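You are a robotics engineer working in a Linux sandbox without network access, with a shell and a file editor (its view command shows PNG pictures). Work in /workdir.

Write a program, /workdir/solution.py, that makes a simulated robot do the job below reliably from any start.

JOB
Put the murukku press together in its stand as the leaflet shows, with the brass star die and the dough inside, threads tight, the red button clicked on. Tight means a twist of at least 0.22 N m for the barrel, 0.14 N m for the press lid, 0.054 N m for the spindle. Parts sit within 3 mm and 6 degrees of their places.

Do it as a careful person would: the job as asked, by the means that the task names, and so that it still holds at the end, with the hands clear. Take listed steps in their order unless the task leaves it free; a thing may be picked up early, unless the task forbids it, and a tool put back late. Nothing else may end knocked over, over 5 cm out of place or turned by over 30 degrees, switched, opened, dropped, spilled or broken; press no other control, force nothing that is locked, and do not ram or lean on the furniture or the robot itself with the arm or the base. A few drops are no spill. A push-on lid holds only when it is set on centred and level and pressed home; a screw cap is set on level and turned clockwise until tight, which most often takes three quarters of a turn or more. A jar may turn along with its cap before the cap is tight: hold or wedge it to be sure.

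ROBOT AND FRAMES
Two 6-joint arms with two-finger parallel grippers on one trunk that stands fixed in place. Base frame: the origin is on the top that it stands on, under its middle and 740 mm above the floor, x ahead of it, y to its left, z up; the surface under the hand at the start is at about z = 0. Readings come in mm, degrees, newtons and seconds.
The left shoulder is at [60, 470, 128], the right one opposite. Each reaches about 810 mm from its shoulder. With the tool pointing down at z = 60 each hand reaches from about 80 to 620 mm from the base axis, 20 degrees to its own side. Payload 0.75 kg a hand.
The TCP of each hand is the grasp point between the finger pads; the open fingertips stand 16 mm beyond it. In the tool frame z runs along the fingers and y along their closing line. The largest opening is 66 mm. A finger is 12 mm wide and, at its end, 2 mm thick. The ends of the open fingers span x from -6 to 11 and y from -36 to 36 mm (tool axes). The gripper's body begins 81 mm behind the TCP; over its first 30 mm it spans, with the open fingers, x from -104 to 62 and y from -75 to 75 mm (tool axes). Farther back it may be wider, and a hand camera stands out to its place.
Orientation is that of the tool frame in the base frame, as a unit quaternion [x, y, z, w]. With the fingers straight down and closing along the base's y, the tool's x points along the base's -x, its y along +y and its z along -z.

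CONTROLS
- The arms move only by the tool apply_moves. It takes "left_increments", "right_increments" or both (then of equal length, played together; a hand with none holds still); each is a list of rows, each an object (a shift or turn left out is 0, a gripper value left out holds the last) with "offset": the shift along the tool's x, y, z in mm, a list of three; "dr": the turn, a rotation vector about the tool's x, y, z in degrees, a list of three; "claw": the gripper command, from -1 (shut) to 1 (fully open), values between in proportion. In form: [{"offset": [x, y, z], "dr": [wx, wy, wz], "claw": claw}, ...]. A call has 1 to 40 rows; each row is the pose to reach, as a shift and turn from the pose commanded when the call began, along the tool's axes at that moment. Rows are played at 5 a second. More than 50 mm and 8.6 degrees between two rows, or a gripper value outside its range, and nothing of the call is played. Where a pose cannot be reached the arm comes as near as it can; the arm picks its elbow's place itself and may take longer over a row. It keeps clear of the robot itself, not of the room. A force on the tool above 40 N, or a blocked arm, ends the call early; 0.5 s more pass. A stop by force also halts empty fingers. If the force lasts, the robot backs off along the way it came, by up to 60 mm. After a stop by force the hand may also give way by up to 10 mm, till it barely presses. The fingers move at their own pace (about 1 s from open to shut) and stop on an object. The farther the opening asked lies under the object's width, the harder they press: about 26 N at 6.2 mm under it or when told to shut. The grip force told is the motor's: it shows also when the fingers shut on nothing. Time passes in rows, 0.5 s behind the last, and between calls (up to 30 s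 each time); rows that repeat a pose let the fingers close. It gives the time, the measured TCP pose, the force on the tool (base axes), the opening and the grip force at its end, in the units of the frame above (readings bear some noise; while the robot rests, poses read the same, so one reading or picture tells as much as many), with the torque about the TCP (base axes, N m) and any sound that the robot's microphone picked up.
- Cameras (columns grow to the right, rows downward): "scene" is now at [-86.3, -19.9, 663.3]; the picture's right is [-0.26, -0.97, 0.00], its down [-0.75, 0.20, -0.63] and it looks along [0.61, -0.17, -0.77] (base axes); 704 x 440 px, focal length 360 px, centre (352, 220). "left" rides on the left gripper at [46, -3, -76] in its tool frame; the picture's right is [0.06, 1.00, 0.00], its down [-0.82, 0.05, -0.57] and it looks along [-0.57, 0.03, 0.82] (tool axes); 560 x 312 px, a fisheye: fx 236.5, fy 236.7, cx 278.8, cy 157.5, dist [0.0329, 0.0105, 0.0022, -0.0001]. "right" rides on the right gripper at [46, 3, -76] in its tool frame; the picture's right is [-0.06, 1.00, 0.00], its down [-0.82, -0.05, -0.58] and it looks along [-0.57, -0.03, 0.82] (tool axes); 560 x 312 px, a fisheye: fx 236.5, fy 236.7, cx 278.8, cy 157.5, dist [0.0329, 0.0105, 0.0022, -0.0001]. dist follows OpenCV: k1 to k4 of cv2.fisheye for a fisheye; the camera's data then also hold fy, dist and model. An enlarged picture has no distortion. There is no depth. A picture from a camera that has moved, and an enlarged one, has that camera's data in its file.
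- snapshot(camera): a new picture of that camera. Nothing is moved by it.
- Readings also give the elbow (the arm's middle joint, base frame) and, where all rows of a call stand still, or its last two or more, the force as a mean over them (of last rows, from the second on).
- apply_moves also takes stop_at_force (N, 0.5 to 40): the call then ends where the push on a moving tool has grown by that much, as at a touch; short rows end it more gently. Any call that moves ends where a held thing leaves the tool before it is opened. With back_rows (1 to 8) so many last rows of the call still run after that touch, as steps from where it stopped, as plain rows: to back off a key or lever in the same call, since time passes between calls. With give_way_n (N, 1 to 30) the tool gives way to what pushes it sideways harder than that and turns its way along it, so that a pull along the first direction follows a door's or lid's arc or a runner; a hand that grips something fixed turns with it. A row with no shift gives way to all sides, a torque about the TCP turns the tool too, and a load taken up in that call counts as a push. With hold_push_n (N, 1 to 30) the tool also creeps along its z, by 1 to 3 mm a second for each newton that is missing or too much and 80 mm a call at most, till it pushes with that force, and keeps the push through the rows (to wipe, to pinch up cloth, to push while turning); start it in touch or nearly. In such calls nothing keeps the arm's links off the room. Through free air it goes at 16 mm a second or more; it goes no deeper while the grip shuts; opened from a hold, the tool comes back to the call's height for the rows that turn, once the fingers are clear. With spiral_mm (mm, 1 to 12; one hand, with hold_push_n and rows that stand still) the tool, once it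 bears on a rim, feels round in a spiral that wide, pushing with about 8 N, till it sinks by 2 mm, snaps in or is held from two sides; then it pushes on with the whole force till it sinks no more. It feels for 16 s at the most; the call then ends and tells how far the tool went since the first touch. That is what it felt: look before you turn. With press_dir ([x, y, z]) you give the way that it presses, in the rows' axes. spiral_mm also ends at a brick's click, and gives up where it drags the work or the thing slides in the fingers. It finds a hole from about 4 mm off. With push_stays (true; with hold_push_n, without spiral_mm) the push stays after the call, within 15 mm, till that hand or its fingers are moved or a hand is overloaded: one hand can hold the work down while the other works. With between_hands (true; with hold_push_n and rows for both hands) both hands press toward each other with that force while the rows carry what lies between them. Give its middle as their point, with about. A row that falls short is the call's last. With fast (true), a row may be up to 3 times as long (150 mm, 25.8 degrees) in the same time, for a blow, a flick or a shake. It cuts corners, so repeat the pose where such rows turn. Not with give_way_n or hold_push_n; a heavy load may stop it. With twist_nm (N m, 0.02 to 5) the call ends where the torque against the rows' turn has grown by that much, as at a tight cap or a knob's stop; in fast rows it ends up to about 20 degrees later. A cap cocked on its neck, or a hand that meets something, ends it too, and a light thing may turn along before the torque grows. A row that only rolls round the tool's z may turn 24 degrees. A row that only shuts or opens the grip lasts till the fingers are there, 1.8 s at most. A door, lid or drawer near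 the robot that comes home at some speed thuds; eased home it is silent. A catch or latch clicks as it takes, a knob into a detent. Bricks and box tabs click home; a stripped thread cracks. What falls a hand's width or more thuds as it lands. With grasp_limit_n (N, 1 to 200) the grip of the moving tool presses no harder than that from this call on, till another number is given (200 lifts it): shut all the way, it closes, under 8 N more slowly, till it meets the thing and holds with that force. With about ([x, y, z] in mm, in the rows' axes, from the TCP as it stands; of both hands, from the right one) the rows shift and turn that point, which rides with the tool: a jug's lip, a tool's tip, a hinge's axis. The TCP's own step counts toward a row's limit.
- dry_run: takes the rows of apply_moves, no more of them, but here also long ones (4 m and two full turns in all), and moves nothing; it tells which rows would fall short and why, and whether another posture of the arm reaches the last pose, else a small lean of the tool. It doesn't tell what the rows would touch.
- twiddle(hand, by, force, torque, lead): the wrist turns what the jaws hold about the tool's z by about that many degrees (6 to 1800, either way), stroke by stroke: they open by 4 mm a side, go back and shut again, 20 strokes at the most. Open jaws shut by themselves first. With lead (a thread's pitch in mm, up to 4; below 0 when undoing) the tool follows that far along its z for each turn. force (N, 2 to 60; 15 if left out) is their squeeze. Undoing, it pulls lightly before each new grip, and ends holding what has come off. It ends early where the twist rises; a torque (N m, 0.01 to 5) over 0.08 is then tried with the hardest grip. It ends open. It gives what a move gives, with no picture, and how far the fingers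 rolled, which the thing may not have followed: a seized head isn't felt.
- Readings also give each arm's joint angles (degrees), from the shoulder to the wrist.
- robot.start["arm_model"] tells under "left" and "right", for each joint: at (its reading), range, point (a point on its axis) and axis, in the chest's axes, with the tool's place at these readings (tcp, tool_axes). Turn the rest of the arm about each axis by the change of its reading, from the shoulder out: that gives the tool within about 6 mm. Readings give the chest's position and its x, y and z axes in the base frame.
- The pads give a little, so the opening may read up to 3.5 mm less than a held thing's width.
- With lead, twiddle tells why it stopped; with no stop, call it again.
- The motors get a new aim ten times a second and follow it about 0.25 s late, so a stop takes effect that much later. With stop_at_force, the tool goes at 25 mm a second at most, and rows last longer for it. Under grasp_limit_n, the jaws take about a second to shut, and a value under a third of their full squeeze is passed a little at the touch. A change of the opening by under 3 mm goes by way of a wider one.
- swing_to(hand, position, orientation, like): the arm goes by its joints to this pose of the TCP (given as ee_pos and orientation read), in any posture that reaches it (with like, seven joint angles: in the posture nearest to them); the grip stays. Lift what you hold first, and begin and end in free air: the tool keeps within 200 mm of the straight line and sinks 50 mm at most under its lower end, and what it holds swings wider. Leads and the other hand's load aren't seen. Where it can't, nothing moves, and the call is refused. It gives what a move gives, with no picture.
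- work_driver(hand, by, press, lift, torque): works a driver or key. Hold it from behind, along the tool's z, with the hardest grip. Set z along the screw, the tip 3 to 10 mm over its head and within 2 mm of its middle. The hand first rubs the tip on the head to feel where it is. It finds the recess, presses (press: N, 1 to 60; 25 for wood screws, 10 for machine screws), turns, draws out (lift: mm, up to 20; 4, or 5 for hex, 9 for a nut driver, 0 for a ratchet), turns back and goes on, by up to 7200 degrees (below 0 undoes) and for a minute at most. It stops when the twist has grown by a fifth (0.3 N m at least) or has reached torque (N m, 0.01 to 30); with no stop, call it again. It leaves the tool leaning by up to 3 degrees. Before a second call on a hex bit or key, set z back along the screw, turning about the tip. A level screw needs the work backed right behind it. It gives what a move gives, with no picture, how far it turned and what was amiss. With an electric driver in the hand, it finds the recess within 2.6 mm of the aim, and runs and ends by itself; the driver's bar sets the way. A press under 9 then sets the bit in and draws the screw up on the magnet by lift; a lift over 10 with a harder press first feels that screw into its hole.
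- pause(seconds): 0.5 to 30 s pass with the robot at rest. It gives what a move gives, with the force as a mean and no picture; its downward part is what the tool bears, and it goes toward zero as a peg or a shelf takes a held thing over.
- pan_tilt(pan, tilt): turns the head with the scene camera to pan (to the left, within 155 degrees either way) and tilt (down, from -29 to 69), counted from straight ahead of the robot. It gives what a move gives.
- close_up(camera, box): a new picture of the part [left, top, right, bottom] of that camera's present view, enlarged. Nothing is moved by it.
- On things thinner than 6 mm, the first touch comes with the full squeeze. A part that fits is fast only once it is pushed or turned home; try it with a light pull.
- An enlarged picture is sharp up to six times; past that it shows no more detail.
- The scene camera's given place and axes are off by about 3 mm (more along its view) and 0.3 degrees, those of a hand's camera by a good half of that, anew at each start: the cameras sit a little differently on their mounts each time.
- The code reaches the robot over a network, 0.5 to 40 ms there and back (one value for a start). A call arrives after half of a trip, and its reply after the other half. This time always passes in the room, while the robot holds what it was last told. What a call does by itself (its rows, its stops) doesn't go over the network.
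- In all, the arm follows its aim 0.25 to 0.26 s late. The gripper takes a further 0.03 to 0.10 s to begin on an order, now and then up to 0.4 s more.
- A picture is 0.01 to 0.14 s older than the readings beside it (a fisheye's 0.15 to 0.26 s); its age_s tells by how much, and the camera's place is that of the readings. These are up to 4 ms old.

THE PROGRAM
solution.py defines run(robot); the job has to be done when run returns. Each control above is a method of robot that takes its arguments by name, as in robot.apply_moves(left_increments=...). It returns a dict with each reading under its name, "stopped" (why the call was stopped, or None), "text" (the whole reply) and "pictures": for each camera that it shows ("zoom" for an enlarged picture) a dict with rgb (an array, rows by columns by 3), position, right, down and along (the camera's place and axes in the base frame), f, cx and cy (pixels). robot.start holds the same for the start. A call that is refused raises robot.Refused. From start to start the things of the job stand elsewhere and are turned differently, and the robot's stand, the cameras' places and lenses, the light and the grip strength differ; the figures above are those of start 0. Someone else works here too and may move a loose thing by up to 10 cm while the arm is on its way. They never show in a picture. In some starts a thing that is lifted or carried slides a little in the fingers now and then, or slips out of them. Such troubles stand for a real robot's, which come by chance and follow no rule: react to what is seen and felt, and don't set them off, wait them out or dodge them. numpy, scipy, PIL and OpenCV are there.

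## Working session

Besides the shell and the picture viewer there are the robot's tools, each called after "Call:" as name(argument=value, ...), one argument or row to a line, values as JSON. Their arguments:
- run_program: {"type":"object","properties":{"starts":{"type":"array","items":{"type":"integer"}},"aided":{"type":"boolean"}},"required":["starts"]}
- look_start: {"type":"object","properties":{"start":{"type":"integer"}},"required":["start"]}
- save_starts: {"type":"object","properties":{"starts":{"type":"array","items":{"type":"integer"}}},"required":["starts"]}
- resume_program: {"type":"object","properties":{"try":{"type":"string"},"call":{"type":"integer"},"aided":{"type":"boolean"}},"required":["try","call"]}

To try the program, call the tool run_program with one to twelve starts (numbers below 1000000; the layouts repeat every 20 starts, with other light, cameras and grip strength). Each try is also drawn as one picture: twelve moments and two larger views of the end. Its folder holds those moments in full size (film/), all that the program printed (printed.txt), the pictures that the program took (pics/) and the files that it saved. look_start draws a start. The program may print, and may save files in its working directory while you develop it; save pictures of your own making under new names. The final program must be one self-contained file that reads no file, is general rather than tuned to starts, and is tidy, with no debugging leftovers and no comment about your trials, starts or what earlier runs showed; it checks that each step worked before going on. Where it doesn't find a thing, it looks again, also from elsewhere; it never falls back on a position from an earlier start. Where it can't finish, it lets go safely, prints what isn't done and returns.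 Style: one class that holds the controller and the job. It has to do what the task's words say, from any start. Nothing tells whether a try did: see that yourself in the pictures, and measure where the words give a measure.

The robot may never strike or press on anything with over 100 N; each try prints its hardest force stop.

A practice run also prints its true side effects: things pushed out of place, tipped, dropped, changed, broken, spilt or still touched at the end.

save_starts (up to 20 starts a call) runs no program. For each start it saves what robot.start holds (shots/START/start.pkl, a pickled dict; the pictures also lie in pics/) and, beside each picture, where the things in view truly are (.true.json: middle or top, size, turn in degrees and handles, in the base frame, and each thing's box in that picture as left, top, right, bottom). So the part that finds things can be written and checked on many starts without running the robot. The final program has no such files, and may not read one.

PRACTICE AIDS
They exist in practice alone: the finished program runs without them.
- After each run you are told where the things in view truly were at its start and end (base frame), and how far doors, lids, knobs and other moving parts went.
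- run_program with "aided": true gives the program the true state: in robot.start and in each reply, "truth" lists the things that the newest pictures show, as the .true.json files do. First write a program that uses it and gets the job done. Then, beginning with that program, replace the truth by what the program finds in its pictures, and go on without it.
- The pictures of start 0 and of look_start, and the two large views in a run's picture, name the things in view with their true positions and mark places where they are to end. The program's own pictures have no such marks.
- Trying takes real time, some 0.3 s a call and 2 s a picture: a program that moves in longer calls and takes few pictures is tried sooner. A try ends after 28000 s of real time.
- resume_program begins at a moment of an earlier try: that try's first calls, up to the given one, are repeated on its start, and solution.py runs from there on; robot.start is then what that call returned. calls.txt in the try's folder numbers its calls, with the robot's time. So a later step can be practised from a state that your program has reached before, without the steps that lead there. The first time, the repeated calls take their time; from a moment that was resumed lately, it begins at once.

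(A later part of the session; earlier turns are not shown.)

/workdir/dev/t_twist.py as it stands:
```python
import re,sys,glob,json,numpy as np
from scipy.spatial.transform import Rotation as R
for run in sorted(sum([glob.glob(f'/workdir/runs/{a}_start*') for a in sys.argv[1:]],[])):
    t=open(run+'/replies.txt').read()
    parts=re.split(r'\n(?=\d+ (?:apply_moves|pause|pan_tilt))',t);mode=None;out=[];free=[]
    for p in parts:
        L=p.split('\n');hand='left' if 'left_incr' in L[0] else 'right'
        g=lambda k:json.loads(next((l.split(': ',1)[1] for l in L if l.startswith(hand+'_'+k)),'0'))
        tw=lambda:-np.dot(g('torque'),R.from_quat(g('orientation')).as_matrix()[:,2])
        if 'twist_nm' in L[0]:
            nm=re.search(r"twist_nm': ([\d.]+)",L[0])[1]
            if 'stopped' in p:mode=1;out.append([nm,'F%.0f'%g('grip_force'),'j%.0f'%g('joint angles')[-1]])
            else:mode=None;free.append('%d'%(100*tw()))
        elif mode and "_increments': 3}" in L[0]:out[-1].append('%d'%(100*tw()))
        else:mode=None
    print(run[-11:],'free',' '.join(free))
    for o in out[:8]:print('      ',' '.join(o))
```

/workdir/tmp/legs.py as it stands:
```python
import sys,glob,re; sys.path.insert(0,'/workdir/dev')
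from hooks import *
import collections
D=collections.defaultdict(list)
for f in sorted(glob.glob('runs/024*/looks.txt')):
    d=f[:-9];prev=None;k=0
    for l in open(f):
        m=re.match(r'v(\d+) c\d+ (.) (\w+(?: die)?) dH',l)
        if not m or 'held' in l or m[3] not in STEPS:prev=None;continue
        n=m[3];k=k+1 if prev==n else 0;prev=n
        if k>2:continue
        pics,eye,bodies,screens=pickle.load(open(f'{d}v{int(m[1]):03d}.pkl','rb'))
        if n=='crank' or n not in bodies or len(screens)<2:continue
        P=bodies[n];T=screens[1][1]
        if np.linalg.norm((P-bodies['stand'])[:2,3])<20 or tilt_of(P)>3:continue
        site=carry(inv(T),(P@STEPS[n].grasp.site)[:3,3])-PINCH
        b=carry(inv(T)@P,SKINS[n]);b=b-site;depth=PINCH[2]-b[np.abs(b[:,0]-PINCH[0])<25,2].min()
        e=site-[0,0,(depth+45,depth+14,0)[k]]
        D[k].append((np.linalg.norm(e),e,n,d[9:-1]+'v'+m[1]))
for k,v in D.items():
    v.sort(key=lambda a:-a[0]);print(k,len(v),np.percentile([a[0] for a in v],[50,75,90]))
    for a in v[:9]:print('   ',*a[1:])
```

Call:
run_program(
  starts=[60,80,53,42,44,38,46,48,49,52,54],
  aided=true,
)

```text
start 60: the program ran to its end; ended at 1240 s after 709 calls; force stops 1, the hardest at 46 N; side effects: none; picture: runs/025_start60/film.png
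truly, at the start (base frame, mm): die cup middle [280.0, 38.0, 24.0], turned -2.0 degrees; star die middle [425.0, 280.0, 26.0], turned -90.0 degrees; dough roll middle [395.0, -282.0, 42.0], turned 179.0 degrees; piston middle [196.0, -62.0, 28.0], turned 110.0 degrees; press crank middle [175.0, -263.0, 18.0], turned 122.0 degrees; barrel middle [352.0, 218.0, 60.0], turned 50.0 degrees; press lid middle [331.0, -203.0, 26.0], turned 109.0 degrees; spindle middle [415.0, -220.0, 59.0], turned -90.0 degrees; end button middle [295.0, -67.0, 20.0], turned 25.0 degrees; iron stand middle [395.0, 30.0, 26.0], turned -90.0 degrees; press board middle [460.0, 30.0, 19.0], turned -90.0 degrees; ribbon die middle [425.0, 200.0, 26.0], turned -90.0 degrees; leaflet middle [628.0, 230.0, 145.0], turned -90.0 degrees; sev die middle [425.0, 360.0, 26.0], turned -90.0 degrees
truly, at the end (base frame, mm): die cup middle [395.0, 29.0, 42.0], turned -33.0 degrees; press crank middle [420.0, 8.0, 238.0], turned -42.0 degrees; barrel middle [395.0, 29.0, 93.0], turned 27.0 degrees; press lid middle [395.0, 29.0, 145.0], turned 128.0 degrees; spindle middle [395.0, 29.0, 190.0], turned -42.0 degrees; end button middle [395.0, 29.0, 235.0], turned 49.0 degrees; sev die middle [425.0, 360.0, 26.0], turned -90.0 degrees; ribbon die middle [425.0, 200.0, 26.0], turned -90.0 degrees; leaflet middle [628.0, 230.0, 145.0], turned -90.0 degrees

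start 80: the program ran to its end; ended at 1399 s after 802 calls; force stops 1, the hardest at 40 N; side effects: none; picture: runs/025_start80/film.png
truly, at the start (base frame, mm): die cup middle [280.0, 38.0, 24.0], turned -2.0 degrees; star die middle [425.0, 280.0, 26.0], turned -90.0 degrees; dough roll middle [395.0, -282.0, 42.0], turned 179.0 degrees; piston middle [196.0, -62.0, 28.0], turned 110.0 degrees; press crank middle [175.0, -263.0, 18.0], turned 122.0 degrees; barrel middle [352.0, 218.0, 60.0], turned 50.0 degrees; press lid middle [331.0, -203.0, 26.0], turned 109.0 degrees; spindle middle [415.0, -220.0, 59.0], turned -90.0 degrees; end button middle [295.0, -67.0, 20.0], turned 25.0 degrees; iron stand middle [395.0, 30.0, 26.0], turned -90.0 degrees; press board middle [460.0, 30.0, 19.0], turned -90.0 degrees; ribbon die middle [425.0, 200.0, 26.0], turned -90.0 degrees; leaflet middle [628.0, 230.0, 145.0], turned -90.0 degrees; sev die middle [425.0, 360.0, 26.0], turned -90.0 degrees
truly, at the end (base frame, mm): die cup middle [395.0, 30.0, 42.0], turned 27.0 degrees; press crank middle [416.0, 4.0, 238.0], turned -52.0 degrees; barrel middle [395.0, 30.0, 93.0], turned 28.0 degrees; press lid middle [395.0, 30.0, 145.0], turned 133.0 degrees; spindle middle [395.0, 30.0, 190.0], turned -52.0 degrees; end button middle [395.0, 30.0, 235.0], turned 47.0 degrees; sev die middle [425.0, 360.0, 26.0], turned -90.0 degrees; ribbon die middle [425.0, 200.0, 26.0], turned -90.0 degrees; leaflet middle [628.0, 230.0, 145.0], turned -90.0 degrees

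start 53: the program ran to its end; ended at 1274 s after 769 calls; force stops 0; side effects: none; picture: runs/025_start53/film.png
truly, at the start (base frame, mm): die cup middle [165.0, -134.0, 24.0], turned 77.0 degrees; star die middle [375.0, 280.0, 26.0], turned -90.0 degrees; dough roll middle [448.0, -276.0, 42.0], turned 8.0 degrees; piston middle [134.0, -236.0, 24.0], turned 7.0 degrees; press crank middle [262.0, -358.0, 36.0], turned -149.0 degrees; barrel middle [259.0, 228.0, 60.0], turned -117.0 degrees; press lid middle [151.0, 63.0, 26.0], turned 106.0 degrees; spindle middle [365.0, -220.0, 59.0], turned -90.0 degrees; end button middle [352.0, -308.0, 20.0], turned 99.0 degrees; sev die middle [375.0, 360.0, 26.0], turned -90.0 degrees; leaflet middle [578.0, 230.0, 145.0], turned -90.0 degrees; ribbon die middle [375.0, 200.0, 26.0], turned -90.0 degrees
truly, at the end (base frame, mm): die cup middle [345.0, 30.0, 42.0], turned 87.0 degrees; press crank middle [369.0, 7.0, 238.0], turned -44.0 degrees; barrel middle [345.0, 30.0, 93.0], turned -131.0 degrees; press lid middle [345.0, 30.0, 145.0], turned 125.0 degrees; spindle middle [345.0, 30.0, 190.0], turned -44.0 degrees; end button middle [345.0, 30.0, 235.0], turned 159.0 degrees; sev die middle [375.0, 360.0, 26.0], turned -90.0 degrees; ribbon die middle [375.0, 200.0, 26.0], turned -90.0 degrees; leaflet middle [578.0, 230.0, 145.0], turned -90.0 degrees

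start 42: the program ran to its end; ended at 1344 s after 820 calls; force stops 0; side effects: none; picture: runs/025_start42/film.png
truly, at the start (base frame, mm): die cup middle [200.0, 101.0, 24.0], turned 13.0 degrees; star die middle [425.0, 330.0, 26.0], turned -90.0 degrees; dough roll middle [376.0, -311.0, 42.0], turned -88.0 degrees; piston middle [182.0, -8.0, 23.0], turned -144.0 degrees; press crank middle [438.0, -327.0, 36.0], turned 91.0 degrees; barrel middle [260.0, 329.0, 60.0], turned -172.0 degrees; press lid middle [196.0, -156.0, 26.0], turned 47.0 degrees; spindle middle [415.0, -170.0, 59.0], turned -90.0 degrees; end button middle [314.0, -243.0, 20.0], turned -106.0 degrees; sev die middle [425.0, 410.0, 26.0], turned -90.0 degrees; ribbon die middle [425.0, 250.0, 26.0], turned -90.0 degrees; leaflet middle [628.0, 280.0, 145.0], turned -90.0 degrees
truly, at the end (base frame, mm): die cup middle [395.0, 80.0, 42.0], turned 27.0 degrees; press crank middle [406.0, 49.0, 238.0], turned -70.0 degrees; barrel middle [395.0, 80.0, 93.0], turned 153.0 degrees; press lid middle [395.0, 80.0, 145.0], turned 72.0 degrees; spindle middle [395.0, 80.0, 190.0], turned -70.0 degrees; end button middle [395.0, 80.0, 235.0], turned -169.0 degrees; sev die middle [425.0, 410.0, 26.0], turned -90.0 degrees; ribbon die middle [425.0, 250.0, 26.0], turned -90.0 degrees; leaflet middle [628.0, 280.0, 145.0], turned -90.0 degrees

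start 44: the program ran to its end; ended at 1157 s after 706 calls; force stops 0; side effects: none; picture: runs/025_start44/film.png
truly, at the start (base frame, mm): die cup middle [268.0, 230.0, 24.0], turned 168.0 degrees; star die middle [425.0, 330.0, 26.0], turned -90.0 degrees; dough roll middle [286.0, 142.0, 42.0], turned -142.0 degrees; piston middle [267.0, -92.0, 30.0], turned 33.0 degrees; press crank middle [364.0, -78.0, 36.0], turned -96.0 degrees; barrel middle [265.0, 388.0, 60.0], turned -144.0 degrees; press lid middle [385.0, -357.0, 26.0], turned 101.0 degrees; spindle middle [415.0, -170.0, 59.0], turned -90.0 degrees; end button middle [464.0, -194.0, 20.0], turned 175.0 degrees; iron stand middle [395.0, 80.0, 26.0], turned -90.0 degrees; press board middle [460.0, 80.0, 19.0], turned -90.0 degrees; ribbon die middle [425.0, 250.0, 26.0], turned -90.0 degrees; leaflet middle [628.0, 280.0, 145.0], turned -90.0 degrees; sev die middle [425.0, 410.0, 26.0], turned -90.0 degrees
truly, at the end (base frame, mm): die cup middle [395.0, 80.0, 42.0], turned 147.0 degrees; press crank middle [404.0, 49.0, 238.0], turned -73.0 degrees; barrel middle [395.0, 80.0, 93.0], turned 175.0 degrees; press lid middle [395.0, 80.0, 145.0], turned 70.0 degrees; spindle middle [395.0, 80.0, 190.0], turned -74.0 degrees; end button middle [395.0, 80.0, 235.0], turned 118.0 degrees; sev die middle [425.0, 410.0, 26.0], turned -90.0 degrees; ribbon die middle [425.0, 250.0, 26.0], turned -90.0 degrees; leaflet middle [628.0, 280.0, 145.0], turned -90.0 degrees

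start 38: the program ran to its end; ended at 1288 s after 785 calls; force stops 1, the hardest at 52 N; side effects: none; picture: runs/025_start38/film.png
truly, at the start (base frame, mm): die cup middle [339.0, 226.0, 24.0], turned -66.0 degrees; star die middle [425.0, 330.0, 26.0], turned -90.0 degrees; dough roll middle [213.0, -82.0, 42.0], turned -63.0 degrees; piston middle [466.0, -126.0, 28.0], turned -108.0 degrees; press crank middle [361.0, -320.0, 36.0], turned -168.0 degrees; barrel middle [219.0, 248.0, 60.0], turned -86.0 degrees; press lid middle [188.0, 147.0, 24.0], turned 58.0 degrees; spindle middle [415.0, -170.0, 59.0], turned -90.0 degrees; end button middle [424.0, -41.0, 20.0], turned -86.0 degrees; iron stand middle [395.0, 80.0, 26.0], turned -90.0 degrees; press board middle [460.0, 80.0, 19.0], turned -90.0 degrees; ribbon die middle [425.0, 250.0, 26.0], turned -90.0 degrees; sev die middle [425.0, 410.0, 26.0], turned -90.0 degrees; leaflet middle [628.0, 280.0, 145.0], turned -90.0 degrees
truly, at the end (base frame, mm): die cup middle [394.0, 80.0, 42.0], turned -90.0 degrees; press crank middle [415.0, 55.0, 238.0], turned -51.0 degrees; barrel middle [394.0, 80.0, 93.0], turned -96.0 degrees; press lid middle [394.0, 80.0, 145.0], turned 42.0 degrees; spindle middle [394.0, 80.0, 190.0], turned -50.0 degrees; end button middle [394.0, 80.0, 235.0], turned -134.0 degrees; sev die middle [425.0, 410.0, 26.0], turned -90.0 degrees; ribbon die middle [425.0, 250.0, 26.0], turned -90.0 degrees; leaflet middle [628.0, 280.0, 145.0], turned -90.0 degrees

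start 46: the program ran to its end; ended at 1346 s after 799 calls; force stops 0; side effects: none; picture: runs/025_start46/film.png
truly, at the start (base frame, mm): die cup middle [344.0, 296.0, 24.0], turned -146.0 degrees; star die middle [425.0, 280.0, 26.0], turned -90.0 degrees; dough roll middle [478.0, -129.0, 42.0], turned -131.0 degrees; piston middle [199.0, 23.0, 28.0], turned -176.0 degrees; press crank middle [292.0, -191.0, 36.0], turned -19.0 degrees; barrel middle [227.0, 124.0, 60.0], turned -178.0 degrees; press lid middle [226.0, -49.0, 26.0], turned 159.0 degrees; spindle middle [415.0, -220.0, 59.0], turned -90.0 degrees; end button middle [209.0, -143.0, 20.0], turned -14.0 degrees; iron stand middle [395.0, 30.0, 26.0], turned -90.0 degrees; ribbon die middle [425.0, 200.0, 26.0], turned -90.0 degrees; press board middle [460.0, 30.0, 19.0], turned -90.0 degrees; leaflet middle [628.0, 230.0, 145.0], turned -90.0 degrees; sev die middle [425.0, 360.0, 26.0], turned -90.0 degrees
truly, at the end (base frame, mm): die cup middle [395.0, 30.0, 42.0], turned -153.0 degrees; press crank middle [397.0, -3.0, 238.0], turned -86.0 degrees; barrel middle [395.0, 30.0, 93.0], turned -179.0 degrees; press lid middle [395.0, 30.0, 145.0], turned -95.0 degrees; spindle middle [395.0, 30.0, 190.0], turned -86.0 degrees; end button middle [395.0, 30.0, 235.0], turned 2.0 degrees; sev die middle [425.0, 360.0, 26.0], turned -90.0 degrees; ribbon die middle [425.0, 200.0, 26.0], turned -90.0 degrees; leaflet middle [628.0, 230.0, 145.0], turned -90.0 degrees

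start 48: the program ran to its end; ended at 1434 s after 864 calls; force stops 0; side effects: none; picture: runs/025_start48/film.png
truly, at the start (base frame, mm): die cup middle [205.0, 208.0, 24.0], turned 135.0 degrees; star die middle [425.0, 280.0, 26.0], turned -90.0 degrees; dough roll middle [219.0, -198.0, 42.0], turned 53.0 degrees; piston middle [272.0, -322.0, 28.0], turned -147.0 degrees; press crank middle [539.0, -94.0, 36.0], turned 104.0 degrees; barrel middle [331.0, 273.0, 60.0], turned -81.0 degrees; press lid middle [440.0, -388.0, 26.0], turned -39.0 degrees; spindle middle [415.0, -220.0, 59.0], turned -90.0 degrees; end button middle [365.0, -133.0, 20.0], turned -58.0 degrees; iron stand middle [395.0, 30.0, 26.0], turned -90.0 degrees; press board middle [460.0, 30.0, 19.0], turned -90.0 degrees; ribbon die middle [425.0, 200.0, 26.0], turned -90.0 degrees; leaflet middle [628.0, 230.0, 145.0], turned -90.0 degrees; sev die middle [425.0, 360.0, 26.0], turned -90.0 degrees
truly, at the end (base frame, mm): die cup middle [395.0, 30.0, 42.0], turned 148.0 degrees; press crank middle [421.0, 9.0, 238.0], turned -38.0 degrees; barrel middle [395.0, 30.0, 93.0], turned -101.0 degrees; press lid middle [395.0, 30.0, 145.0], turned -2.0 degrees; spindle middle [395.0, 30.0, 190.0], turned -38.0 degrees; end button middle [395.0, 30.0, 235.0], turned -38.0 degrees; sev die middle [425.0, 360.0, 26.0], turned -90.0 degrees; ribbon die middle [425.0, 200.0, 26.0], turned -90.0 degrees; leaflet middle [628.0, 230.0, 145.0], turned -90.0 degrees

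start 49: the program ran to its end; ended at 1265 s after 781 calls; force stops 0; side effects: none; picture: runs/025_start49/film.png
truly, at the start (base frame, mm): die cup middle [244.0, 167.0, 24.0], turned 94.0 degrees; star die middle [425.0, 330.0, 26.0], turned -90.0 degrees; dough roll middle [507.0, -246.0, 42.0], turned -151.0 degrees; piston middle [359.0, -80.0, 28.0], turned 5.0 degrees; press crank middle [487.0, -58.0, 36.0], turned 89.0 degrees; barrel middle [303.0, 391.0, 60.0], turned 70.0 degrees; press lid middle [208.0, -194.0, 26.0], turned 81.0 degrees; spindle middle [415.0, -170.0, 59.0], turned -90.0 degrees; end button middle [240.0, 6.0, 20.0], turned -104.0 degrees; iron stand middle [395.0, 80.0, 26.0], turned -90.0 degrees; press board middle [460.0, 80.0, 19.0], turned -90.0 degrees; ribbon die middle [425.0, 250.0, 26.0], turned -90.0 degrees; leaflet middle [628.0, 280.0, 145.0], turned -90.0 degrees; sev die middle [425.0, 410.0, 26.0], turned -90.0 degrees
truly, at the end (base frame, mm): die cup middle [395.0, 80.0, 42.0], turned 88.0 degrees; press crank middle [406.0, 49.0, 238.0], turned -71.0 degrees; barrel middle [395.0, 80.0, 93.0], turned 27.0 degrees; press lid middle [395.0, 80.0, 145.0], turned 110.0 degrees; spindle middle [395.0, 80.0, 190.0], turned -71.0 degrees; end button middle [395.0, 80.0, 235.0], turned -80.0 degrees; sev die middle [425.0, 410.0, 26.0], turned -90.0 degrees; ribbon die middle [425.0, 250.0, 26.0], turned -90.0 degrees; leaflet middle [628.0, 280.0, 145.0], turned -90.0 degrees

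start 52: the program ran to its end; ended at 1268 s after 786 calls; force stops 0; side effects: none; picture: runs/025_start52/film.png
truly, at the start (base frame, mm): die cup middle [258.0, 55.0, 24.0], turned 41.0 degrees; star die middle [425.0, 330.0, 26.0], turned -90.0 degrees; dough roll middle [346.0, -98.0, 42.0], turned 95.0 degrees; piston middle [220.0, -211.0, 28.0], turned 76.0 degrees; press crank middle [205.0, -118.0, 36.0], turned 68.0 degrees; barrel middle [294.0, 313.0, 60.0], turned 69.0 degrees; press lid middle [482.0, -119.0, 26.0], turned -164.0 degrees; spindle middle [415.0, -170.0, 59.0], turned -90.0 degrees; end button middle [536.0, -236.0, 20.0], turned -33.0 degrees; iron stand middle [395.0, 80.0, 26.0], turned -90.0 degrees; press board middle [460.0, 80.0, 19.0], turned -90.0 degrees; ribbon die middle [425.0, 250.0, 26.0], turned -90.0 degrees; leaflet middle [628.0, 280.0, 145.0], turned -90.0 degrees; sev die middle [425.0, 410.0, 26.0], turned -90.0 degrees
truly, at the end (base frame, mm): die cup middle [395.0, 80.0, 42.0], turned 28.0 degrees; press crank middle [419.0, 57.0, 238.0], turned -43.0 degrees; barrel middle [395.0, 80.0, 93.0], turned 36.0 degrees; press lid middle [395.0, 80.0, 145.0], turned -132.0 degrees; spindle middle [395.0, 80.0, 190.0], turned -43.0 degrees; end button middle [395.0, 80.0, 235.0], turned -96.0 degrees; sev die middle [425.0, 410.0, 26.0], turned -90.0 degrees; ribbon die middle [425.0, 250.0, 26.0], turned -90.0 degrees; leaflet middle [628.0, 280.0, 145.0], turned -90.0 degrees

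start 54: the program ran to its end; ended at 1223 s after 777 calls; force stops 0; side effects: none; picture: runs/025_start54/film.png
truly, at the start (base frame, mm): die cup middle [332.0, 320.0, 24.0], turned 5.0 degrees; star die middle [425.0, 230.0, 26.0], turned -90.0 degrees; dough roll middle [267.0, -79.0, 42.0], turned 171.0 degrees; piston middle [185.0, -280.0, 24.0], turned 74.0 degrees; press crank middle [202.0, -35.0, 36.0], turned 95.0 degrees; barrel middle [277.0, 84.0, 60.0], turned -138.0 degrees; press lid middle [482.0, -245.0, 26.0], turned 18.0 degrees; spindle middle [415.0, -270.0, 59.0], turned -90.0 degrees; end button middle [473.0, -353.0, 20.0], turned 142.0 degrees; iron stand middle [395.0, -20.0, 26.0], turned -90.0 degrees; ribbon die middle [425.0, 150.0, 26.0], turned -90.0 degrees; press board middle [460.0, -20.0, 19.0], turned -90.0 degrees; leaflet middle [628.0, 180.0, 145.0], turned -90.0 degrees; sev die middle [425.0, 310.0, 26.0], turned -90.0 degrees
truly, at the end (base frame, mm): die cup middle [395.0, -20.0, 42.0], turned -33.0 degrees; star die middle [396.0, -21.0, 44.0], turned -129.0 degrees; dough roll middle [395.0, -19.0, 76.0], turned 162.0 degrees; press crank middle [410.0, 10.0, 238.0], turned 63.0 degrees; barrel middle [395.0, -20.0, 93.0], turned -150.0 degrees; press lid middle [395.0, -20.0, 145.0], turned 23.0 degrees; spindle middle [395.0, -20.0, 190.0], turned -57.0 degrees; end button middle [395.0, -20.0, 235.0], turned 174.0 degrees; sev die middle [425.0, 310.0, 26.0], turned -90.0 degrees; ribbon die middle [425.0, 150.0, 26.0], turned -90.0 degrees
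```

```bash
cd /workdir; cp press.py dev/press_v6.py; for s in 60 80 38 53 42 44 46 48 49 52 54; do echo "== $s"; grep -E "TROUBLE|INJECT|look_round|END|^c[0-9]+ t[0-9]+ v[0-9]+ survey" runs/025_start$s/log.txt | sed -E 's/stand \[.*t0 \|/|/; s/; the commanded.*\x27\)//' | tail -n +2 | cut -c1-210; done
```

```text
== 60
c584 t1029 v109 TROUBLE RuntimeError('the right arm was stopped in row 4 (right hand): the force on the tool passed its limit at 46 N (the readings are from after the stop) ['fit:1640', 'put_in:1454', 'take:135
c709 t1240 v136 END cpu 321
== 80
c263 t396 v44 look_round dough [324.9 -255.2 9.4] tilt -0.0,-0.0 yaw 1 T[328.0, -261.0] z[12.0, 72.0] y177 t0
c263 t396 v44 TROUBLE RuntimeError('the dough is not where it was') ['fit:1640', 'put_in:1454', 'take:1349']
c346 t522 v62 TROUBLE RuntimeError('the piston is not where it was') ['fit:1640', 'put_in:1454', 'take:1354', 'look:1075']
c357 t536 v63 survey cpu 140 | piston [193.0 -59.0 8.5] tilt -33.5,-0.2 yaw -81 | lid [ 330. -200.   11.] | spindle [ 415. -217.   12.] | crank [209.1 -271.9 19.7] tilt -47.7,-31.0 yaw 123 | button [294. -64.  
c371 t566 v66 TROUBLE RuntimeError('the piston is not where it was') ['fit:1640', 'put_in:1454', 'take:1354', 'look:1075']
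c383 t583 v67 survey cpu 156 | piston [189.9 -59.0 9.4] tilt -27.6,1.0 yaw -77 | lid [ 331. -200.   11.] | spindle [ 415. -217.   12.] | crank [209.7 -272.5 18.2] tilt -47.6,-31.1 yaw 123 | button [294. -64.  1
c668 t1168 v119 TROUBLE RuntimeError('the right arm was stopped in row 1 (right hand): the force on the tool passed its limit at 40 N (the readings are from after the stop) ['fit:1640', 'put_in:1454', 'take:135
c802 t1399 v146 END cpu 369
== 38
c34 t55 v7 TROUBLE RuntimeError('the cup has slipped') ['fit:1640', 'put_in:1461', 'bring:1370', 'travel:1225', 'move:730', 'play:756']
c45 t65 v8 survey cpu 20 | cup [362. 180.  12.] | star die [423. 325.  24.] | barrel [217. 245.  12.] | dough [211. -86.  10.] | piston [ 464. -132.   12.] | lid [191.3 143.7 11.4] tilt -24.0,0.3 yaw -78 | spin
c385 t576 v77 TROUBLE RuntimeError('the lid has slipped') ['fit:1640', 'put_in:1461', 'bring:1370', 'travel:1225', 'move:730', 'play:756']
c396 t586 v78 survey cpu 165 | lid [135. 150.  -1.] | spindle [ 412. -175.   12.] | crank [ 389. -319.   12.] | button [421. -46.  12.]
c732 t1208 v142 TROUBLE RuntimeError('the left arm was stopped in row 2 (left hand): the force on the tool passed its limit at 52 N (the readings are from after the stop) ['fit:1640', 'put_in:1454', 'take:1350'
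c785 t1288 v153 END cpu 360
== 53
c113 t154 v23 TROUBLE RuntimeError('the barrel is not where it was') ['fit:1640', 'put_in:1454', 'take:1351', 'look:1075']
c124 t163 v24 survey cpu 52 | barrel [237. 164.  12.] | dough [ 450. -279.   10.] | piston [145.9 -242.6 3.5] tilt -36.4,1.7 yaw -93 | lid [150.  61.  12.] | spindle [ 365. -223.   12.] | crank [ 289. -344.   1
c295 t439 v55 TROUBLE RuntimeError('the piston has slipped') ['fit:1640', 'put_in:1454', 'take:1365', 'move:730', 'play:756']
c306 t450 v56 survey cpu 124 | piston [135.7 -242.1 3.9] tilt -24.4,1.5 yaw -99 | lid [150.  61.  12.] | spindle [ 365. -223.   12.] | crank [ 289. -344.   12.] | button [ 352. -311.   12.]
c474 t746 v88 TROUBLE RuntimeError('the spindle has slipped') ['fit:1640', 'put_in:1454', 'take:1365', 'move:730', 'play:756']
c486 t755 v89 survey cpu 214 | spindle [ 368. -220.   12.] | crank [ 289. -344.   12.] | button [ 352. -311.   12.]
c769 t1274 v141 END cpu 344
== 42
c229 t346 v44 TROUBLE RuntimeError('the dough has slipped') ['fit:1640', 'put_in:1454', 'take:1365', 'move:730', 'play:756']
c240 t357 v45 survey cpu 92 | dough [ 385. -318.   12.] | piston [194.6 -15.9 8.9] tilt -26.7,-0.2 yaw -88 | lid [ 201. -164.   12.] | spindle [ 421. -179.   12.] | crank [ 444. -368.   12.] | button [ 319. -25
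c532 t814 v97 TROUBLE RuntimeError('the spindle has slipped') ['fit:1640', 'put_in:1461', 'bring:1370', 'travel:1225', 'move:730', 'play:756']
c820 t1344 v155 END cpu 356
== 44
c415 t651 v78 TROUBLE RuntimeError('the spindle has slipped') ['fit:1640', 'put_in:1454', 'take:1365', 'move:730', 'play:756']
c427 t665 v79 survey cpu 172 | spindle [ 421. -175.   13.] | crank [372. -51.  12.] | button NONE
c668 t1089 v128 survey cpu 285 | button [ 469. -199.   12.]
c706 t1156 v135 END cpu 302
== 46
c81 t118 v16 INJECTED DROP star die 0.0, 1.0, 0.0], [0.0, 0.0, 1.0]]
c82 t121 v16 TROUBLE RuntimeError('the star die has slipped') ['fit:1640', 'put_in:1461', 'bring:1370', 'travel:1225', 'move:730', 'play:756']
c93 t133 v17 survey cpu 39 | star die [421.4 252.3 17.8] tilt -1.8,-16.7 yaw -0 | barrel [227. 123.  12.] | dough [ 481. -131.    9.] | piston [202.0 21.9 5.5] tilt 2.0,0.2 yaw 119 | lid [226. -51.  12.] | spin
c294 t459 v54 INJECTED DROP piston 0.0, 1.0, 0.0], [0.0, 0.0, 1.0]]
c295 t462 v54 TROUBLE RuntimeError('the piston has slipped') ['fit:1640', 'put_in:1461', 'bring:1370', 'travel:1225', 'move:730', 'play:756']
c307 t476 v55 survey cpu 127 | piston [227.9 24.6 11.5] tilt 3.3,0.7 yaw 120 | lid [226. -50.  12.] | spindle [ 417. -222.   12.] | crank [ 262. -183.   12.] | button [ 209. -145.   12.]
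c799 t1346 v148 END cpu 368
== 48
c42 t60 v9 INJECTED DROP cup 0.0, 1.0, 0.0], [0.0, 0.0, 1.0]]
c43 t64 v9 TROUBLE RuntimeError('the cup has slipped') ['fit:1640', 'put_in:1461', 'bring:1370', 'travel:1225', 'move:730', 'play:756']
c54 t76 v10 survey cpu 20 | cup [233. 187.  12.] | star die [429. 278.  24.] | barrel [337. 272.  12.] | dough [ 226. -202.   10.] | piston [ 279. -326.   12.] | lid [ 447. -392.   12.] | spindle [ 422. -223.  
c681 t1129 v128 INJECTED DROP crank 0.0, 1.0, 0.0], [0.0, 0.0, 1.0]]
c682 t1136 v128 TROUBLE RuntimeError('the crank has slipped') ['fit:1640', 'put_in:1457', 'set_aside:1428', 'bring:1370', 'travel:1225', 'move:730', 'play:756']
c693 t1148 v129 survey cpu 286 | crank [ 524. -118.   12.] | button [ 371. -136.   12.]
c864 t1434 v163 END cpu 368
== 49
c321 t480 v66 INJECTED DROP lid 0.0, 1.0, 0.0], [0.0, 0.0, 1.0]]
c322 t485 v66 TROUBLE RuntimeError('the lid has slipped') ['fit:1640', 'put_in:1461', 'bring:1370', 'travel:1225', 'move:730', 'play:756']
c333 t495 v67 survey cpu 136 | lid [ 221. -171.   12.] | spindle [ 412. -174.   12.] | crank [482. -94.  12.] | button [235.   3.  12.]
c683 t1128 v132 INJECTED DROP button 0.0, 1.0, 0.0], [0.0, 0.0, 1.0]]
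c684 t1131 v132 TROUBLE RuntimeError('the button has slipped') ['fit:1640', 'put_in:1461', 'bring:1370', 'travel:1225', 'move:730', 'play:756']
c695 t1144 v133 survey cpu 307 | button [263.  18.  12.]
c781 t1265 v150 END cpu 346
== 52
c225 t331 v43 INJECTED DROP dough .0, 1.0, 0.0], [0.0, 0.0, 1.0]]
c226 t335 v43 TROUBLE RuntimeError('the dough has slipped') ['fit:1640', 'put_in:1461', 'bring:1370', 'travel:1225', 'move:730', 'play:756']
c237 t345 v44 survey cpu 85 | dough [363. -71.   9.] | piston [ 225. -213.   11.] | lid [ 488. -121.   12.] | spindle [ 421. -172.   12.] | crank [ 198. -149.   12.] | button [ 541. -239.   12.]
c496 t743 v95 INJECTED DROP spindle .0, 1.0, 0.0], [0.0, 0.0, 1.0]]
c497 t747 v95 TROUBLE RuntimeError('the spindle has slipped') ['fit:1640', 'put_in:1461', 'bring:1370', 'travel:1225', 'move:730', 'play:756']
c508 t756 v96 survey cpu 209 | spindle [ 412. -141.   12.] | crank [ 198. -149.   12.] | button [ 541. -239.   12.]
c786 t1268 v148 END cpu 351
== 54
c80 t112 v16 TROUBLE RuntimeError('the star die has slipped') ['fit:1640', 'put_in:1454', 'take:1365', 'move:730', 'play:756']
c91 t121 v17 survey cpu 35 | star die [425. 234.  22.] | barrel [276.  85.  11.] | dough [269. -79.   9.] | piston [199.2 -285.0 4.0] tilt -38.6,1.6 yaw -92 | lid [ 484. -244.   11.] | spindle [ 417. -270.   12
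c143 t198 v27 look_round barrel [252.9 11.7 11.7] tilt -0.0,0.0 yaw -0 T[250.0, 11.0] z[12.0, 107.0] y-138 t0
c143 t198 v27 TROUBLE RuntimeError('the barrel is not where it was') ['fit:1640', 'put_in:1454', 'take:1349']
c777 t1223 v138 END cpu 319
```

```bash
cd /workdir && python3 dev/t_twist.py 025 | grep -v free | cut -c1-150; sed -i 's/runs\/024/runs\/025/' tmp/legs.py; python3 tmp/legs.py
```

```text
       0.12 F32 j-67 14 19 20 19 28 47
       0.1 F28 j-96 9 18 30 25 28 33 37
       0.05 F33 j-88 -1 18 17 29
       0.12 F21 j-73 14 7 18 28 23 18 38 42
       0.1 F21 j-54 10 6 19 26 24 26 28 29 32 6 12 15 18 16 19 18 20 23 23 26
       0.05 F21 j-95 1 7 16 21 25
       0.12 F33 j-71 0 15 11 10 23 18 27 50
       0.1 F31 j-94 -4 11 18 33 31 33 31 30 35
       0.05 F33 j-96 13 7 13 23 10 21 17 24
       0.12 F31 j-74 5 6 18 20 15 29 45
       0.1 F29 j-47 5 17 26 26 24 19 28 26 29 24 31 30 32 31 32 30 37
       0.05 F31 j-115 9 15 27
       0.12 F25 j-80 9 6 22 35 48
       0.1 F26 j-59 0 29 36
       0.05 F28 j-96 0 26
       0.12 F33 j-77 6 6 12 25 23 18 20 39 46
       0.1 F33 j-58 2 9 8 26 30 29 31 26 36
       0.05 F33 j-115 12 21 26
       0.12 F31 j-62 11 12 15 22 19 20 18 44
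       0.1 F28 j-59 -2 11 9 29 32 32 34
       0.05 F31 j-71 3 12 11 16 15 21 18 31
       0.12 F24 j-58 1 8 17 14 22 22 35 36 57
       0.1 F23 j-56 0 11 13 11 5 11 19 18 26 29 29 26 29 32 36
       0.05 F25 j-84 2 18 12 21 31
       0.12 F20 j92 13 11 13 17 34 39 34 28 10 12 15 27 30 17 25 23 23 35 32 36
       0.1 F19 j76 -1 18 31 30 30 33 31 32 37
       0.05 F20 j123 -4 16 16 22 15 21 8 18 18 18 18 18 18 22 24
       0.12 F32 j-70 2 9 11 26 20 55
       0.1 F31 j-51 -4 17 23 20 22 27 26 29 25 29 31 31 31 32 28 32 32 31 27 32
       0.05 F33 j-88 10 20 23 8 15 15 19 21 22 22 17 20 18 25
       0.12 F21 j-68 5 12 13 11 28 27 27 31 36 14 14 16 23 22 18 23 27
       0.1 F18 j-63 11 8 22 26 30 32 31 31 31 34
       0.05 F21 j-101 0 22 30
0 84 [ 7.1  9.8 15.4]
    [31.4 -0.5 13. ] spindle start42v101
    [ -8.3  -2.9 -16.8] cup start60v4
    [-11.    6.2 -12.8] cup start53v4
    [ -6.8  -8.6 -13.2] piston start46v51
    [-13.6  -1.3 -10.1] piston start38v60
    [ -9.4  -9.3 -10.5] piston start80v60
    [ -8.5  -6.3 -13. ] cup start52v4
    [-14.7   5.4  -6. ] dough start48v48
    [-11.7  -1.5 -11. ] barrel start54v27
1 85 [4.  5.6 9.5]
    [ 4.6 -0.5 35.4] spindle start42v102
    [-1.  -0.2 34.9] button start38v143
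    [ 1.6  0.7 33.4] barrel start54v28
    [ 3.8  0.  31.7] dough start80v45
    [-6.7  1.2 -8.2] dough start46v43
    [-5.2 -1.2 -9.2] button start52v140
    [-4.3 -1.  -9.2] piston start80v61
    [-6.9  1.1 -6.8] lid start52v69
    [ 8.  -0.4  5.1] barrel start53v23
2 85 [2.8 5.  7.2]
    [-4.2 -6.3 57.4] barrel start53v25
    [ 4.4  0.4 37.7] spindle start42v103
    [ 2.1  1.4 36.1] barrel start54v29
    [ 3.5  5.5 23.9] button start38v144
    [-2.4  1.4 24.2] dough start80v46
    [-5.  -0.1 -8.4] dough start46v44
    [-3.2 -1.1 -8.6] piston start80v62
    [-6.1 -0.5 -5.3] cup start49v6
    [-1.9 -0.7 -7.2] piston start60v54
```

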